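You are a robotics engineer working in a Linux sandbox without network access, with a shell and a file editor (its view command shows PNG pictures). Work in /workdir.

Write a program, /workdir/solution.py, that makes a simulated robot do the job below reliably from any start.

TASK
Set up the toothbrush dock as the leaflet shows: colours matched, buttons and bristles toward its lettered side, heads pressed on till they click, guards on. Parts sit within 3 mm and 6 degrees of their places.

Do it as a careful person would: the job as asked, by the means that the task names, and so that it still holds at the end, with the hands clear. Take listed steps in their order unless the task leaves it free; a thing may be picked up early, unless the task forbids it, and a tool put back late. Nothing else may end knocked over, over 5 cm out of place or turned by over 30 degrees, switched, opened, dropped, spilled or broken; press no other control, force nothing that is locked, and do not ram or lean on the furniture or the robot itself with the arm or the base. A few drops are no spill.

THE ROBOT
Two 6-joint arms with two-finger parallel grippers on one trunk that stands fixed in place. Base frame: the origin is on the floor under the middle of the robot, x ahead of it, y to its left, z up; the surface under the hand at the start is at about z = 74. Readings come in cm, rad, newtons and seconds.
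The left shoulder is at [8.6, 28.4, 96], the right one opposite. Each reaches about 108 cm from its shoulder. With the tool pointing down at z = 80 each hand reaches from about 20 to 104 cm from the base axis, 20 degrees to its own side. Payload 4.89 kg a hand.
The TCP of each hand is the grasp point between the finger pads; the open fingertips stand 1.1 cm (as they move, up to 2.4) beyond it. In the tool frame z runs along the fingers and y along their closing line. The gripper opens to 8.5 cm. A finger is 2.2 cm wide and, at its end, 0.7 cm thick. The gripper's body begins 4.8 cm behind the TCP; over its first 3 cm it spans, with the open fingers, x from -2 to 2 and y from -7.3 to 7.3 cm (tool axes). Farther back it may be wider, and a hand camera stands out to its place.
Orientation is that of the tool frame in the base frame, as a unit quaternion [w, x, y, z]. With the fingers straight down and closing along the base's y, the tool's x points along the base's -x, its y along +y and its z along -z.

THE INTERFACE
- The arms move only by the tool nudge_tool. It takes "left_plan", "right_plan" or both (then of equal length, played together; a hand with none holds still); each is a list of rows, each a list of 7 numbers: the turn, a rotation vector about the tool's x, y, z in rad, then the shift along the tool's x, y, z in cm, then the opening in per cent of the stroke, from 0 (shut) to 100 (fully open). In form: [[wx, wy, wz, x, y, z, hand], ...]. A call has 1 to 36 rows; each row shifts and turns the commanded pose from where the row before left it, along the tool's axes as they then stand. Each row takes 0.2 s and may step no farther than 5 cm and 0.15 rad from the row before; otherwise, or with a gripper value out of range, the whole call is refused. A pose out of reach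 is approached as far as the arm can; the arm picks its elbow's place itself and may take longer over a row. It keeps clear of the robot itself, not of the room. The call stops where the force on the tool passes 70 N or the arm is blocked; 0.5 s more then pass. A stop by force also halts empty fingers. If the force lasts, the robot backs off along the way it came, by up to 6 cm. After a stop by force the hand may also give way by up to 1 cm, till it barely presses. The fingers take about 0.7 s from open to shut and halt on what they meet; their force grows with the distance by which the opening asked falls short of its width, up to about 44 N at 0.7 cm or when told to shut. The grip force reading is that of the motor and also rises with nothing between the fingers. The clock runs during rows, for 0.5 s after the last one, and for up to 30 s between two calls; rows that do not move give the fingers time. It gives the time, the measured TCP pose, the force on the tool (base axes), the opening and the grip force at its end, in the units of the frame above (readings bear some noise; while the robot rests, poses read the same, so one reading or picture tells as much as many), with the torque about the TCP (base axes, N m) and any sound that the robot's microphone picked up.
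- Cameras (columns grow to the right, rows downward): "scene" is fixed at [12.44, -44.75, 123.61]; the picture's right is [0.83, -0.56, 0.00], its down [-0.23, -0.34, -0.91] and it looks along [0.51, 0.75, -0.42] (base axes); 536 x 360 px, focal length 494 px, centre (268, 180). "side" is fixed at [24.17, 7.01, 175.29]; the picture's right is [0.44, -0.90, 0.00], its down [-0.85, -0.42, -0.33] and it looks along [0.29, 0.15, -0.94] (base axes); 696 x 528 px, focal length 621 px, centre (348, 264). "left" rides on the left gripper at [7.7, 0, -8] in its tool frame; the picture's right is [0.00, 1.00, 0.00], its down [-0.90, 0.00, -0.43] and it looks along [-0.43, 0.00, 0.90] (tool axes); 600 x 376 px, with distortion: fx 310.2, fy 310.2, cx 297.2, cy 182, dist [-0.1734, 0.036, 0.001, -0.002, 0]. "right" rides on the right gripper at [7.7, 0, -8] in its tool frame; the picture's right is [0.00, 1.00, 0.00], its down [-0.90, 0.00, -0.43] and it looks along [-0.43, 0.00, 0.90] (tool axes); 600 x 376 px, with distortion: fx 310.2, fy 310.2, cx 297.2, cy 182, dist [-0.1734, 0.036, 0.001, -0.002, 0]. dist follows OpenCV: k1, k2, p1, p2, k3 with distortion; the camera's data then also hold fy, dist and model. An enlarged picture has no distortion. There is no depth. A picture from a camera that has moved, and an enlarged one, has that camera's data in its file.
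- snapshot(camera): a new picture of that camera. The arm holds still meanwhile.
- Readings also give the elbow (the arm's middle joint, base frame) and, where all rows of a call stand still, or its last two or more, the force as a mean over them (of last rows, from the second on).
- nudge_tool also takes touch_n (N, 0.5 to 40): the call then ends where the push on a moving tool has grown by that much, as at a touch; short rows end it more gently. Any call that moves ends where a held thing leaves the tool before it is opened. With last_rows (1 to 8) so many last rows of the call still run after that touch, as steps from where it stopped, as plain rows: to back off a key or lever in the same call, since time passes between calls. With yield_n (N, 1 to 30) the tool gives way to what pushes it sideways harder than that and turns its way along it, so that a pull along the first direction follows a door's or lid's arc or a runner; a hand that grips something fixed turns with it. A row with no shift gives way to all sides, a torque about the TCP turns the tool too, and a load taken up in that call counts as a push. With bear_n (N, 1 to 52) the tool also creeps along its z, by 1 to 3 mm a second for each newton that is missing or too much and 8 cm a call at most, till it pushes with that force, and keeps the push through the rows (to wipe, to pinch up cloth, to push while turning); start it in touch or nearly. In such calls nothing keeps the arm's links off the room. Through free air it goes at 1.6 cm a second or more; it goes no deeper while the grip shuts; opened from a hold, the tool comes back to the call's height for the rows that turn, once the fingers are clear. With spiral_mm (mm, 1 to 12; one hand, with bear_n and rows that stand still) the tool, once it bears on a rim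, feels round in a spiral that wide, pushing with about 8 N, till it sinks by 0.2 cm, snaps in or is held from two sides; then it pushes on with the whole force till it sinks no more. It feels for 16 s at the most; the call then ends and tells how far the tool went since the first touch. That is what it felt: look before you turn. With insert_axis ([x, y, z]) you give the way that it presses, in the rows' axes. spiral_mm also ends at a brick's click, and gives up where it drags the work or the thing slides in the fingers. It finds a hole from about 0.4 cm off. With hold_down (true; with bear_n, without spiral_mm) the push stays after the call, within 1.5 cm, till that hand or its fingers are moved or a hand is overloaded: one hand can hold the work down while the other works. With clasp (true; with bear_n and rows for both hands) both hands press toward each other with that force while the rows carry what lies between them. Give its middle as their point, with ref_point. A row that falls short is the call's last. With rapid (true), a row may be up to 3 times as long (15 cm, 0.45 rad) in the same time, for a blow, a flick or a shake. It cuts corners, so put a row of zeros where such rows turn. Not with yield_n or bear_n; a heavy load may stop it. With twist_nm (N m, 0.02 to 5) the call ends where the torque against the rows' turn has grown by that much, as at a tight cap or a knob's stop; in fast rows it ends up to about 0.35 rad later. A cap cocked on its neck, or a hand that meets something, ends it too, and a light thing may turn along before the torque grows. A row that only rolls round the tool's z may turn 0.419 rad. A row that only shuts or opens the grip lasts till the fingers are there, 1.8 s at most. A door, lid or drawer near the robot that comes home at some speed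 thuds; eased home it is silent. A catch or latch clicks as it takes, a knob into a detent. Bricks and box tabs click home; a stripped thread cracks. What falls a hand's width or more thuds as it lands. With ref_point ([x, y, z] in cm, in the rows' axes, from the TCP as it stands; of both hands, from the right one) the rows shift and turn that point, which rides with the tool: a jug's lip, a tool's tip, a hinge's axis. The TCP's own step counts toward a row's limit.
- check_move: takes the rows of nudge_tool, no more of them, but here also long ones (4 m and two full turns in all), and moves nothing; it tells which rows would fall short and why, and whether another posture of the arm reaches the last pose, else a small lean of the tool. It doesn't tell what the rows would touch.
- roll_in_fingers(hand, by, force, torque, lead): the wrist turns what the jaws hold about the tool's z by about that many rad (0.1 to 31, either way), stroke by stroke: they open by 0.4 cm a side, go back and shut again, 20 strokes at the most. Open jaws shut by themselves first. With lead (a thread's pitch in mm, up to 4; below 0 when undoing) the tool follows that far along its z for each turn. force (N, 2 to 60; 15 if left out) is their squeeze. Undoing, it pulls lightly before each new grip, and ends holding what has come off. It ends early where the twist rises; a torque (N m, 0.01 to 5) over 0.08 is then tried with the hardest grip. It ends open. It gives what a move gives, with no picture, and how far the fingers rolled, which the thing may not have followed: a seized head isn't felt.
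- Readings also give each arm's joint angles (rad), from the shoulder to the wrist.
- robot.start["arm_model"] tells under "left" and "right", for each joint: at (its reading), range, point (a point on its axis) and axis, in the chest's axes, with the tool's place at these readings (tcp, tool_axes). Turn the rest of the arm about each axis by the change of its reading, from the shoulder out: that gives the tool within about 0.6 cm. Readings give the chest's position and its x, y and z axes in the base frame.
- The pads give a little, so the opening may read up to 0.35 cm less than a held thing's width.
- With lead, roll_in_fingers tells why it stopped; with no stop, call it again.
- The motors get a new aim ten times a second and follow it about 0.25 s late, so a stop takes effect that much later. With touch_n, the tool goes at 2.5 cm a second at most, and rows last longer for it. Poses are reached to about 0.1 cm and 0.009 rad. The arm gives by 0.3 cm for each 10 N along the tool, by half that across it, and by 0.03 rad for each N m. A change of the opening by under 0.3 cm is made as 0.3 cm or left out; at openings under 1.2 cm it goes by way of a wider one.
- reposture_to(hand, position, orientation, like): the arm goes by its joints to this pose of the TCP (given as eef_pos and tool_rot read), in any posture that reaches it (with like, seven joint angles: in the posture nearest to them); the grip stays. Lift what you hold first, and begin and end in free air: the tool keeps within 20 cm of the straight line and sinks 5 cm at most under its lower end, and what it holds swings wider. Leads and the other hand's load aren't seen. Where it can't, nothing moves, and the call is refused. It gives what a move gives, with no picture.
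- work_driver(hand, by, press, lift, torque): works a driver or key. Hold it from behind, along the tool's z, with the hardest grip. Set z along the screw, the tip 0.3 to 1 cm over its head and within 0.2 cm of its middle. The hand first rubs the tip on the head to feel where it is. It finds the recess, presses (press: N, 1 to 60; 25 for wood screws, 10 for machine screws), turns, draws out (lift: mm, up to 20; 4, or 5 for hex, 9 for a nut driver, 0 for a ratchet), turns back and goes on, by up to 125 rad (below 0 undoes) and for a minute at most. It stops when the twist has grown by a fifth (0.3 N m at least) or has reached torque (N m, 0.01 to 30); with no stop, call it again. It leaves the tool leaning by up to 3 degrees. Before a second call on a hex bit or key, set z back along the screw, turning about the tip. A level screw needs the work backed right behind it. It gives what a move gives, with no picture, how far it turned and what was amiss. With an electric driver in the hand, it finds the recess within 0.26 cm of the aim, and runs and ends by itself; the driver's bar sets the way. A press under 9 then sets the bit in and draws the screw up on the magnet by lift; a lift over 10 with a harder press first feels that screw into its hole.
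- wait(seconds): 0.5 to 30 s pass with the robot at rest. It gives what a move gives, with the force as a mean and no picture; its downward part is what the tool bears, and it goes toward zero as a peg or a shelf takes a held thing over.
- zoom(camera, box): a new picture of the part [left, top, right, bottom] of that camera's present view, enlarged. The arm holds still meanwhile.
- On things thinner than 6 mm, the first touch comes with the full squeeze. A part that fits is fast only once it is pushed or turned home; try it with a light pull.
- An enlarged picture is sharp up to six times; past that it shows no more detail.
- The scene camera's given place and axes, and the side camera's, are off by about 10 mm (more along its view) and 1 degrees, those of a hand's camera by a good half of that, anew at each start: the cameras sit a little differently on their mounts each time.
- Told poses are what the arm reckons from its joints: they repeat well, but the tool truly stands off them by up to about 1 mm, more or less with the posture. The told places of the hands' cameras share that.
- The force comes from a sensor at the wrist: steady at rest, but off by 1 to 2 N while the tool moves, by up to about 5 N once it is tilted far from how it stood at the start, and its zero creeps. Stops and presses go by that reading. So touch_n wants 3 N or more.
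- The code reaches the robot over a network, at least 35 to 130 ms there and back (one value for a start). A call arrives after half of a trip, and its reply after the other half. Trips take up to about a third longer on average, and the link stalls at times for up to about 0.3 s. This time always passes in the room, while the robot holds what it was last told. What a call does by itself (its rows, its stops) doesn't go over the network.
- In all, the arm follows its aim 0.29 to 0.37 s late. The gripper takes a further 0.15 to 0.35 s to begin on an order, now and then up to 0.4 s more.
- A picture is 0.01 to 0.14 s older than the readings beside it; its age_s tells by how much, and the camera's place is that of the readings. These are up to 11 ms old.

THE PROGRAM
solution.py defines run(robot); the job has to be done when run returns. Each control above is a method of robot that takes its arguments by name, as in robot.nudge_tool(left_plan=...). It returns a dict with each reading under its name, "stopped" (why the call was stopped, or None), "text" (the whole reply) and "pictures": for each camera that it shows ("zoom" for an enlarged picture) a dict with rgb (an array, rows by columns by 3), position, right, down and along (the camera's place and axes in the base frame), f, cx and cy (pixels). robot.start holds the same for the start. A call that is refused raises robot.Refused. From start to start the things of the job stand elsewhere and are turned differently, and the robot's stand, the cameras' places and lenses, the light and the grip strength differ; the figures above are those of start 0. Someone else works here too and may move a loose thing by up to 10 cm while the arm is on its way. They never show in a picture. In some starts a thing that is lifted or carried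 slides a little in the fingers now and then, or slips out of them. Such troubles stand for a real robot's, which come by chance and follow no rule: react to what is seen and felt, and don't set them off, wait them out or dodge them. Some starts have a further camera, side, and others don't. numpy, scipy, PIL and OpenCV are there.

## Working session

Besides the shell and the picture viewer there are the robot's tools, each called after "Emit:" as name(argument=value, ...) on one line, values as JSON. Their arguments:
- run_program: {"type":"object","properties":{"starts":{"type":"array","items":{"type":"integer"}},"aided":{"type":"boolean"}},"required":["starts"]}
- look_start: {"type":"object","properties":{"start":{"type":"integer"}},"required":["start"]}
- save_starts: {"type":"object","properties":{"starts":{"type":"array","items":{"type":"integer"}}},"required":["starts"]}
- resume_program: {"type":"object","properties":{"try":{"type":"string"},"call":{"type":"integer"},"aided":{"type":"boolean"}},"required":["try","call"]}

Start 0 reads:
time_s: 0.0
left_eef_pos: [59.66, 38.48, 109.34]
left_tool_rot: [-0.001, 0.001, 1.0, 0.0]
left_force: [0.0, 0.0, 0.0]
left_torque: [0.0, 0.0, 0.0]
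left_finger_gap: 8.52
left_finger_force: 0.0
left_joint angles: [-0.187, 0.075, 0.0, 1.618, 1.693, 1.571, -0.188]
left_elbow: [9.28, 41.9, 138.39]
right_eef_pos: [37.18, -11.09, 108.63]
right_tool_rot: [0.0, 0.0, 1.0, 0.0]
right_force: [0.0, 0.0, 0.0]
right_torque: [0.0, 0.0, 0.0]
right_finger_gap: 8.52
right_finger_force: 0.0
right_joint angles: [0.471, -0.168, 0.0, 1.868, 1.7, 1.571, 0.471]
right_elbow: [-0.59, -44.6, 137.91]
chest position: [0.01, 0.02, 95.99]
chest axes: [[1.0, 0.0, 0.0], [0.0, 1.0, 0.0], [0.0, 0.0, 1.0]]
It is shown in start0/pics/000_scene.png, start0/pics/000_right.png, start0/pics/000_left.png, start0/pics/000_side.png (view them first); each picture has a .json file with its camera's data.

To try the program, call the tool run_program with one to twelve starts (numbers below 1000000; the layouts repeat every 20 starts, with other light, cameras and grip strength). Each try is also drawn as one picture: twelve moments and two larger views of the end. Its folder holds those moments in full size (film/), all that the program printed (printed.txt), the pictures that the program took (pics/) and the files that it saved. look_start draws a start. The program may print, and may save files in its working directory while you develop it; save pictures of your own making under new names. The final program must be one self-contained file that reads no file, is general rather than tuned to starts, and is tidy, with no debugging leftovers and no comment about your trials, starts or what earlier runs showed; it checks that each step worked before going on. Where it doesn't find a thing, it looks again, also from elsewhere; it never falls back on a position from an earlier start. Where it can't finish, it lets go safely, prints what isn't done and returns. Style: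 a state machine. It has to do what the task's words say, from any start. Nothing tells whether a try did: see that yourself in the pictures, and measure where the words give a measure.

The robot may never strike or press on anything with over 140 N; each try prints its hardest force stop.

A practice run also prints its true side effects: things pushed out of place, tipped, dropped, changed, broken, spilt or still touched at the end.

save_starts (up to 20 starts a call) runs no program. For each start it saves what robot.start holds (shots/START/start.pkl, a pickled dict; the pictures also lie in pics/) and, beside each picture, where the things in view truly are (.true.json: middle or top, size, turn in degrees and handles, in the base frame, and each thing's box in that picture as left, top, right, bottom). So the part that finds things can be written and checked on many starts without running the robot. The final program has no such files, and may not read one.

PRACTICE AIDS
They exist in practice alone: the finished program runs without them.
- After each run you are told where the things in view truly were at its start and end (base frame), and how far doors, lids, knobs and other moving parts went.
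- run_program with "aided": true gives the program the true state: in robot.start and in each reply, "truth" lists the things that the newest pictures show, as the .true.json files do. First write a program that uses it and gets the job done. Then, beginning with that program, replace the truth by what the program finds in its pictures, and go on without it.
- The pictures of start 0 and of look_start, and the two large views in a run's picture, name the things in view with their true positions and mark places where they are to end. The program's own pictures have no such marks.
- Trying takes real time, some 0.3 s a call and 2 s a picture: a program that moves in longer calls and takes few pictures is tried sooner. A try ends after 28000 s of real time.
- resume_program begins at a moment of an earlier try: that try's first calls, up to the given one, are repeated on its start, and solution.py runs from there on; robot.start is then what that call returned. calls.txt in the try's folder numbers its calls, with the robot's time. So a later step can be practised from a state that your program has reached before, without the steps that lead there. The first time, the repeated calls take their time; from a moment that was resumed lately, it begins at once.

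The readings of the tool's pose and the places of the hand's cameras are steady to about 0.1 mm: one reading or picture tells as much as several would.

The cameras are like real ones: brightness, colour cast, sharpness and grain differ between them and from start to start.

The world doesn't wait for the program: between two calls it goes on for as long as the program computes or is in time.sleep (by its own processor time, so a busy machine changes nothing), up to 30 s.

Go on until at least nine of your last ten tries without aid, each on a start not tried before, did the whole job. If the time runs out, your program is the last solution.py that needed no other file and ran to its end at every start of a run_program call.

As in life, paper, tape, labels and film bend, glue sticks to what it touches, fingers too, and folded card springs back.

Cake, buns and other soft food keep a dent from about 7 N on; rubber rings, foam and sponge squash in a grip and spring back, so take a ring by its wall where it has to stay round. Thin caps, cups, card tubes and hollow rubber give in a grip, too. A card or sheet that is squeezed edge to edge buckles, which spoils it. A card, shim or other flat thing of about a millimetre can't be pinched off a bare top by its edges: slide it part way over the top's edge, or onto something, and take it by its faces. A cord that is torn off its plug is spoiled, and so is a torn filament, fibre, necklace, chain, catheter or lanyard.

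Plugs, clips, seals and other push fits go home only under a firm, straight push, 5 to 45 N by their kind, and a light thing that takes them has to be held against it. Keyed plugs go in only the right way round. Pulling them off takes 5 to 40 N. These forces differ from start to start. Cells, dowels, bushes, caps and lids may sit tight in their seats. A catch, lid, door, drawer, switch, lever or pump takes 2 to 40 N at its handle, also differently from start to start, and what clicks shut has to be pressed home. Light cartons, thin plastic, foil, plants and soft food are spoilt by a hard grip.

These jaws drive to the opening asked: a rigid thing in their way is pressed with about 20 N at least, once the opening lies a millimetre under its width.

```bash
cd /workdir; ls -laR . | head -50; cat start0/pics/*.json; nproc; free -g; python3 -V; pip list 2>/dev/null
```

```text
.:
total 16
drwxr-xr-x  4 agent agent 4096 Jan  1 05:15 .
drwxr-xr-x 22 root  root  4096 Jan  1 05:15 ..
drwxr-xr-x  2 agent agent 4096 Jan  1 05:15 pics
drwxr-xr-x  3 agent agent 4096 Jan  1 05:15 start0

./pics:
total 8
drwxr-xr-x 2 agent agent 4096 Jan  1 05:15 .
drwxr-xr-x 4 agent agent 4096 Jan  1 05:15 ..

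./start0:
total 12
drwxr-xr-x 3 agent agent 4096 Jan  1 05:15 .
drwxr-xr-x 4 agent agent 4096 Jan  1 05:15 ..
drwxr-xr-x 2 agent agent 4096 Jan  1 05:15 pics

./start0/pics:
total 1724
drwxr-xr-x 2 agent agent   4096 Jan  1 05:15 .
drwxr-xr-x 3 agent agent   4096 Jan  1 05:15 ..
-rw-r--r-- 1 agent agent    269 Jan  1  1970 000_left.json
-rw-r--r-- 1 agent agent 378713 Jan  1  1970 000_left.png
-rw-r--r-- 1 agent agent    269 Jan  1  1970 000_right.json
-rw-r--r-- 1 agent agent 354231 Jan  1  1970 000_right.png
-rw-r--r-- 1 agent agent    196 Jan  1  1970 000_scene.json
-rw-r--r-- 1 agent agent 336720 Jan  1  1970 000_scene.png
-rw-r--r-- 1 agent agent    195 Jan  1  1970 000_side.json
-rw-r--r-- 1 agent agent 662950 Jan  1  1970 000_side.png
{"position": [51.91, 38.48, 117.39], "right": [-0.0001, 1.0, -0.0003], "down": [0.9033, 0.0003, 0.429], "along": [0.429, -0.0003, -0.9033], "f": 310.2, "cx": 297.2, "cy": 182.0, "fy": 310.2, "dist": [-0.1734, 0.036, 0.001, -0.002, 0], "model": "radial", "age_s": 0.118}{"position": [29.5, -11.17, 116.61], "right": [-0.0021, 1.0, 0.0004], "down": [0.9028, 0.0016, 0.4301], "along": [0.4301, 0.0012, -0.9028], "f": 310.2, "cx": 297.2, "cy": 182.0, "fy": 310.2, "dist": [-0.1734, 0.036, 0.001, -0.002, 0], "model": "radial", "age_s": 0.128}{"position": [12.44, -44.75, 123.61], "right": [0.8256, -0.5643, 0.0], "down": [-0.2348, -0.3434, -0.9094], "along": [0.5132, 0.7507, -0.416], "f": 494.5, "cx": 268.0, "cy": 180.0, "age_s": 0.106}{"position": [24.17, 7.01, 175.29], "right": [0.4449, -0.8956, 0.0], "down": [-0.8461, -0.4203, -0.3277], "along": [0.2935, 0.1458, -0.9448], "f": 620.6, "cx": 348.0, "cy": 264.0, "age_s": 0.123}2
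               total        used        free      shared  buff/cache   available
Mem:               3           0           3           0           0           3
Swap:              0           0           0
Python 3.13.15
```

View /workdir/start0/pics/000_scene.png

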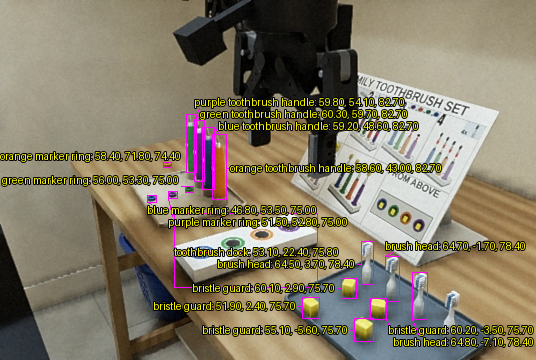

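View /workdir/start0/pics/000_right.png

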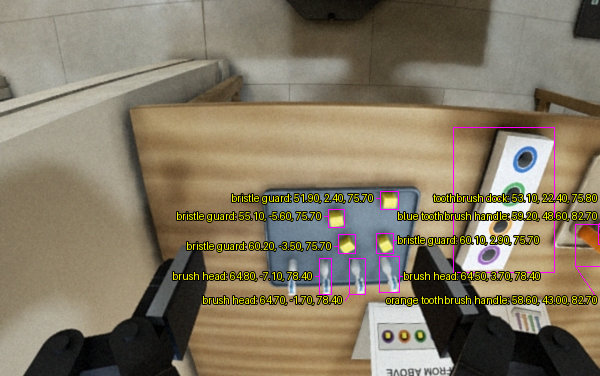

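View /workdir/start0/pics/000_left.png

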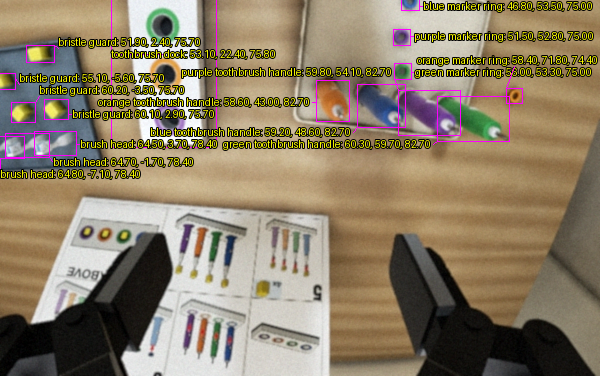

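View /workdir/start0/pics/000_side.png

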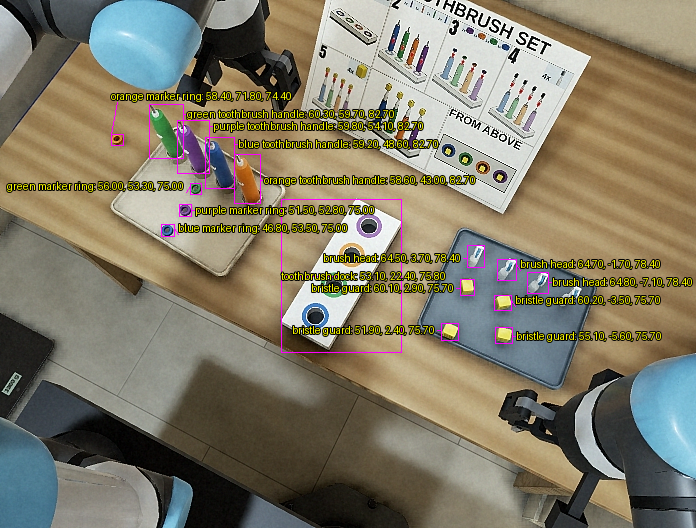

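Emit:
save_starts(starts=[0,1,2,3,4,5,6,7,8,9,10,11,12,13,14,15,16,17,18,19])

```text
shots/0: start.pkl, pics/000_scene.true.json, pics/000_right.true.json, pics/000_left.true.json, pics/000_side.true.json
shots/1: start.pkl, pics/000_scene.true.json, pics/000_right.true.json, pics/000_left.true.json, pics/000_side.true.json
shots/2: start.pkl, pics/000_scene.true.json, pics/000_right.true.json, pics/000_left.true.json, pics/000_side.true.json
shots/3: start.pkl, pics/000_scene.true.json, pics/000_right.true.json, pics/000_left.true.json, pics/000_side.true.json
shots/4: start.pkl, pics/000_scene.true.json, pics/000_right.true.json, pics/000_left.true.json, pics/000_side.true.json
shots/5: start.pkl, pics/000_scene.true.json, pics/000_right.true.json, pics/000_left.true.json, pics/000_side.true.json
shots/6: start.pkl, pics/000_scene.true.json, pics/000_right.true.json, pics/000_left.true.json, pics/000_side.true.json
shots/7: start.pkl, pics/000_scene.true.json, pics/000_right.true.json, pics/000_left.true.json, pics/000_side.true.json
shots/8: start.pkl, pics/000_scene.true.json, pics/000_right.true.json, pics/000_left.true.json, pics/000_side.true.json
shots/9: start.pkl, pics/000_scene.true.json, pics/000_right.true.json, pics/000_left.true.json, pics/000_side.true.json
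shots/10: start.pkl, pics/000_scene.true.json, pics/000_right.true.json, pics/000_left.true.json, pics/000_side.true.json
shots/11: start.pkl, pics/000_scene.true.json, pics/000_right.true.json, pics/000_left.true.json, pics/000_side.true.json
shots/12: start.pkl, pics/000_scene.true.json, pics/000_right.true.json, pics/000_left.true.json, pics/000_side.true.json
shots/13: start.pkl, pics/000_scene.true.json, pics/000_right.true.json, pics/000_left.true.json, pics/000_side.true.json
shots/14: start.pkl, pics/000_scene.true.json, pics/000_right.true.json, pics/000_left.true.json, pics/000_side.true.json
shots/15: start.pkl, pics/000_scene.true.json, pics/000_right.true.json, pics/000_left.true.json, pics/000_side.true.json
shots/16: start.pkl, pics/000_scene.true.json, pics/000_right.true.json, pics/000_left.true.json, pics/000_side.true.json
shots/17: start.pkl, pics/000_scene.true.json, pics/000_right.true.json, pics/000_left.true.json, pics/000_side.true.json
shots/18: start.pkl, pics/000_scene.true.json, pics/000_right.true.json, pics/000_left.true.json, pics/000_side.true.json
shots/19: start.pkl, pics/000_scene.true.json, pics/000_right.true.json, pics/000_left.true.json, pics/000_side.true.json
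```

```bash
cd /workdir; ls -R shots | head -40; cat shots/0/pics/*side*.true.json; python3 -c "
import pickle
d=pickle.load(open('shots/0/start.pkl','rb'))
for k,v in d.items():
    if k!='pictures': print(k,v)
for k,v in d['pictures'].items(): print(k,{a:b for a,b in v.items() if a!='rgb'})
"; python3 -c "import cv2,scipy,numpy,PIL;print(cv2.__version__,scipy.__version__,numpy.__version__,PIL.__version__)"; python3 -c "import matplotlib"; python3 -c "import torch"; python3 -c "import sklearn"; which gcc g++ cc
```

```text
shots:
0
1
10
11
12
13
14
15
16
17
18
19
2
3
4
5
6
7
8
9

shots/0:
pics
start.pkl

shots/0/pics:
000_left.json
000_left.png
000_left.true.json
000_right.json
000_right.png
000_right.true.json
000_scene.json
000_scene.png
000_scene.true.json
000_side.json
000_side.png
000_side.true.json

{"time_s": 0.0, "things": [{"name": "toothbrush dock", "centre": [53.1, 22.4, 75.8], "size": [25.0, 9.0, 3.6], "yaw": -3.0, "tilt": 0, "foot_top_z": [74.0, 77.6], "box": [281, 199, 401, 352]}, {"name": "blue toothbrush handle", "centre": [59.2, 48.6, 82.7], "size": [2.7, 2.7, 16.3], "yaw": -96.0, "tilt": 0, "foot_top_z": [74.6, 90.9], "box": [205, 137, 234, 188]}, {"name": "blue marker ring", "centre": [46.8, 53.5, 75.0], "size": [2.0, 2.0, 0.8], "yaw": -128.0, "tilt": 0, "foot_top_z": [74.6, 75.4], "box": [161, 224, 174, 236]}, {"name": "bristle guard", "centre": [60.2, -3.5, 75.7], "size": [1.8, 2.1, 2.3], "yaw": -143.0, "tilt": 0, "foot_top_z": [74.6, 76.9], "box": [494, 295, 511, 310]}, {"name": "green toothbrush handle", "centre": [60.3, 59.7, 82.7], "size": [2.7, 2.7, 16.3], "yaw": -96.0, "tilt": 0, "foot_top_z": [74.6, 90.9], "box": [149, 104, 183, 158]}, {"name": "green marker ring", "centre": [56.0, 53.3, 75.0], "size": [2.0, 2.0, 0.8], "yaw": -102.0, "tilt":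 0, "foot_top_z": [74.6, 75.4], "box": [190, 183, 201, 194]}, {"name": "bristle guard", "centre": [51.9, 2.4, 75.7], "size": [1.8, 2.1, 2.3], "yaw": 1.0, "tilt": 0, "foot_top_z": [74.6, 76.9], "box": [441, 323, 458, 340]}, {"name": "orange toothbrush handle", "centre": [58.6, 43.0, 82.7], "size": [2.7, 2.7, 16.3], "yaw": -96.0, "tilt": 0, "foot_top_z": [74.6, 90.9], "box": [234, 154, 260, 203]}, {"name": "orange marker ring", "centre": [58.4, 71.8, 74.4], "size": [2.0, 2.0, 0.8], "yaw": -109.0, "tilt": 0, "foot_top_z": [74.0, 74.8], "box": [111, 134, 123, 145]}, {"name": "bristle guard", "centre": [55.1, -5.6, 75.7], "size": [1.8, 2.1, 2.3], "yaw": -169.0, "tilt": 0, "foot_top_z": [74.6, 76.9], "box": [495, 327, 512, 343]}, {"name": "purple toothbrush handle", "centre": [59.8, 54.1, 82.7], "size": [2.7, 2.7, 16.3], "yaw": -96.0, "tilt": 0, "foot_top_z": [74.6, 90.9], "box": [177, 120, 209, 173]}, {"name": "purple marker ring", "centre": [51.5, 52.8, 75.0], "size": [2.0, 2.0, 0.8], "yaw": 138.0, "tilt": 0, "foot_top_z": [74.6, 75.4], "box": [179, 204, 191, 216]}, {"name": "bristle guard", "centre": [60.1, 2.9, 75.7], "size": [1.8, 2.1, 2.3], "yaw": -58.0, "tilt": 0, "foot_top_z": [74.6, 76.9], "box": [460, 279, 474, 295]}, {"name": "brush head", "centre": [64.5, 3.7, 78.4], "size": [1.5, 1.9, 7.6], "yaw": -89.0, "tilt": 0, "foot_top_z": [74.6, 82.2], "box": [467, 245, 484, 267]}, {"name": "brush head", "centre": [64.7, -1.7, 78.4], "size": [1.5, 1.9, 7.6], "yaw": -89.0, "tilt": 0, "foot_top_z": [74.6, 82.2], "box": [497, 259, 516, 280]}, {"name": "brush head", "centre": [64.8, -7.1, 78.4], "size": [1.5, 1.9, 7.6], "yaw": -89.0, "tilt": 0, "foot_top_z": [74.6, 82.2], "box": [527, 272, 548, 293]}]}stopped None
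text time_s: 0.0
left_eef_pos: [59.66, 38.48, 109.34]
left_tool_rot: [-0.001, 0.001, 1.0, 0.0]
left_force: [0.0, 0.0, 0.0]
left_torque: [0.0, 0.0, 0.0]
left_finger_gap: 8.52
left_finger_force: 0.0
left_joint angles: [-0.187, 0.075, 0.0, 1.618, 1.693, 1.571, -0.188]
left_elbow: [9.28, 41.9, 138.39]
right_eef_pos: [37.18, -11.09, 108.63]
right_tool_rot: [0.0, 0.0, 1.0, 0.0]
right_force: [0.0, 0.0, 0.0]
right_torque: [0.0, 0.0, 0.0]
right_finger_gap: 8.52
right_finger_force: 0.0
right_joint angles: [0.471, -0.168, 0.0, 1.868, 1.7, 1.571, 0.471]
right_elbow: [-0.59, -44.6, 137.91]
chest position: [0.01, 0.02, 95.99]
chest axes: [[1.0, 0.0, 0.0], [0.0, 1.0, 0.0], [0.0, 0.0, 1.0]]
time_s 0.0
left_eef_pos [59.66, 38.48, 109.34]
left_tool_rot [-0.001, 0.001, 1.0, 0.0]
left_force [0.0, 0.0, 0.0]
left_torque [0.0, 0.0, 0.0]
left_finger_gap 8.52
left_finger_force 0.0
left_joint angles [-0.187, 0.075, 0.0, 1.618, 1.693, 1.571, -0.188]
left_elbow [9.28, 41.9, 138.39]
right_eef_pos [37.18, -11.09, 108.63]
right_tool_rot [0.0, 0.0, 1.0, 0.0]
right_force [0.0, 0.0, 0.0]
right_torque [0.0, 0.0, 0.0]
right_finger_gap 8.52
right_finger_force 0.0
right_joint angles [0.471, -0.168, 0.0, 1.868, 1.7, 1.571, 0.471]
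right_elbow [-0.59, -44.6, 137.91]
chest position [0.01, 0.02, 95.99]
chest axes [[1.0, 0.0, 0.0], [0.0, 1.0, 0.0], [0.0, 0.0, 1.0]]
arm_model {'left': {'at': [-0.18623, 0.07522, 0.0, 1.61844, 1.69262, 1.57097, -0.1878], 'range': [[-2.96706, 2.96706], [-1.65806, 1.95477], [0.0, 0.0], [0.03491, 2.86234], [-1.15192, 4.76475], [-2.96706, 2.96706], [-3.05433, 3.05433]], 'point': [[6.0, 42.0, 0.0], [8.55, 28.44, 0.0], [8.55, 28.44, 0.0], [9.27, 41.9, 42.38], [47.5, 49.1, 37.57], [49.85, 36.62, 37.57], [59.67, 38.47, 27.56]], 'axis': [[0.0, 0.0, -1.0], [-0.1851, 0.9827, 0.0], [0.0, 0.0, 0.0], [-0.1851, 0.9827, 0.0], [0.1851, -0.9827, 0.0], [0.9827, 0.1851, -0.0011], [0.0011, 0.0001, 1.0]], 'slides': [False, False, False, False, False, False, False], 'tcp': [59.65, 38.47, 13.36], 'tool_axes': [[-1.0, 0.0016, 0.0011], [0.0016, 1.0, -0.0001], [-0.0011, -0.0001, -1.0]]}, 'right': {'at': [0.47072, -0.16703, 0.0, 1.8675, 1.70047, 1.57027, 0.47037], 'range': [[-2.96706, 2.96706], [-1.65806, 1.95477], [0.0, 0.0], [0.03491, 2.86234], [-1.15192, 4.76475], [-2.96706, 2.96706], [-3.05433, 3.05433]], 'point': [[6.0, -42.0, 0.0], [-0.26, -29.7, 0.0], [-0.26, -29.7, 0.0], [-0.61, -44.58, 41.91], [34.03, -26.95, 36.84], [28.27, -15.63, 36.84], [37.18, -11.09, 26.84]], 'axis': [[0.0, 0.0, 1.0], [-0.4535, 0.8913, 0.0], [0.0, 0.0, 0.0], [-0.4535, 0.8913, 0.0], [0.4535, -0.8913, 0.0], [-0.8913, -0.4535, 0.0], [-0.0002, 0.0005, -1.0]], 'slides': [False, False, False, False, False, False, False], 'tcp': [37.18, -11.09, 12.63], 'tool_axes': [[-1.0, -0.0003, 0.0002], [-0.0003, 1.0, 0.0005], [-0.0002, 0.0005, -1.0]]}}
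scene {'position': array([ 12.44, -44.75, 123.61]), 'right': array([ 0.8256, -0.5643,  0.    ]), 'down': array([-0.2348, -0.3434, -0.9094]), 'along': array([ 0.5132,  0.7507, -0.416 ]), 'f': 494.5, 'cx': 268.0, 'cy': 180.0, 'age_s': 0.106}
right {'position': array([ 29.5 , -11.17, 116.61]), 'right': array([-2.1e-03,  1.0e+00,  4.0e-04]), 'down': array([0.9028, 0.0016, 0.4301]), 'along': array([ 0.4301,  0.0012, -0.9028]), 'f': 310.2, 'cx': 297.2, 'cy': 182.0, 'fy': 310.2, 'dist': array([-0.1734,  0.036 ,  0.001 , -0.002 ,  0.    ]), 'model': 'radial', 'age_s': 0.128}
left {'position': array([ 51.91,  38.48, 117.39]), 'right': array([-1.e-04,  1.e+00, -3.e-04]), 'down': array([9.033e-01, 3.000e-04, 4.290e-01]), 'along': array([ 4.290e-01, -3.000e-04, -9.033e-01]), 'f': 310.2, 'cx': 297.2, 'cy': 182.0, 'fy': 310.2, 'dist': array([-0.1734,  0.036 ,  0.001 , -0.002 ,  0.    ]), 'model': 'radial', 'age_s': 0.118}
side {'position': array([ 24.17,   7.01, 175.29]), 'right': array([ 0.4449, -0.8956,  0.    ]), 'down': array([-0.8461, -0.4203, -0.3277]), 'along': array([ 0.2935,  0.1458, -0.9448]), 'f': 620.6, 'cx': 348.0, 'cy': 264.0, 'age_s': 0.123}
4.12.0 1.16.1 2.3.5 12.3.0Traceback (most recent call last):
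  File "<string>", line 1, in <module>
    import matplotlib
ModuleNotFoundError: No module named 'matplotlib'
Traceback (most recent call last):
  File "<string>", line 1, in <module>
    import torch
ModuleNotFoundError: No module named 'torch'
Traceback (most recent call last):
  File "<string>", line 1, in <module>
    import sklearn
ModuleNotFoundError: No module named 'sklearn'
which: no gcc in (/usr/local/sbin:/usr/local/bin:/usr/sbin:/usr/bin:/sbin:/bin)
which: no g++ in (/usr/local/sbin:/usr/local/bin:/usr/sbin:/usr/bin:/sbin:/bin)
which: no cc in (/usr/local/sbin:/usr/local/bin:/usr/sbin:/usr/bin:/sbin:/bin)
```

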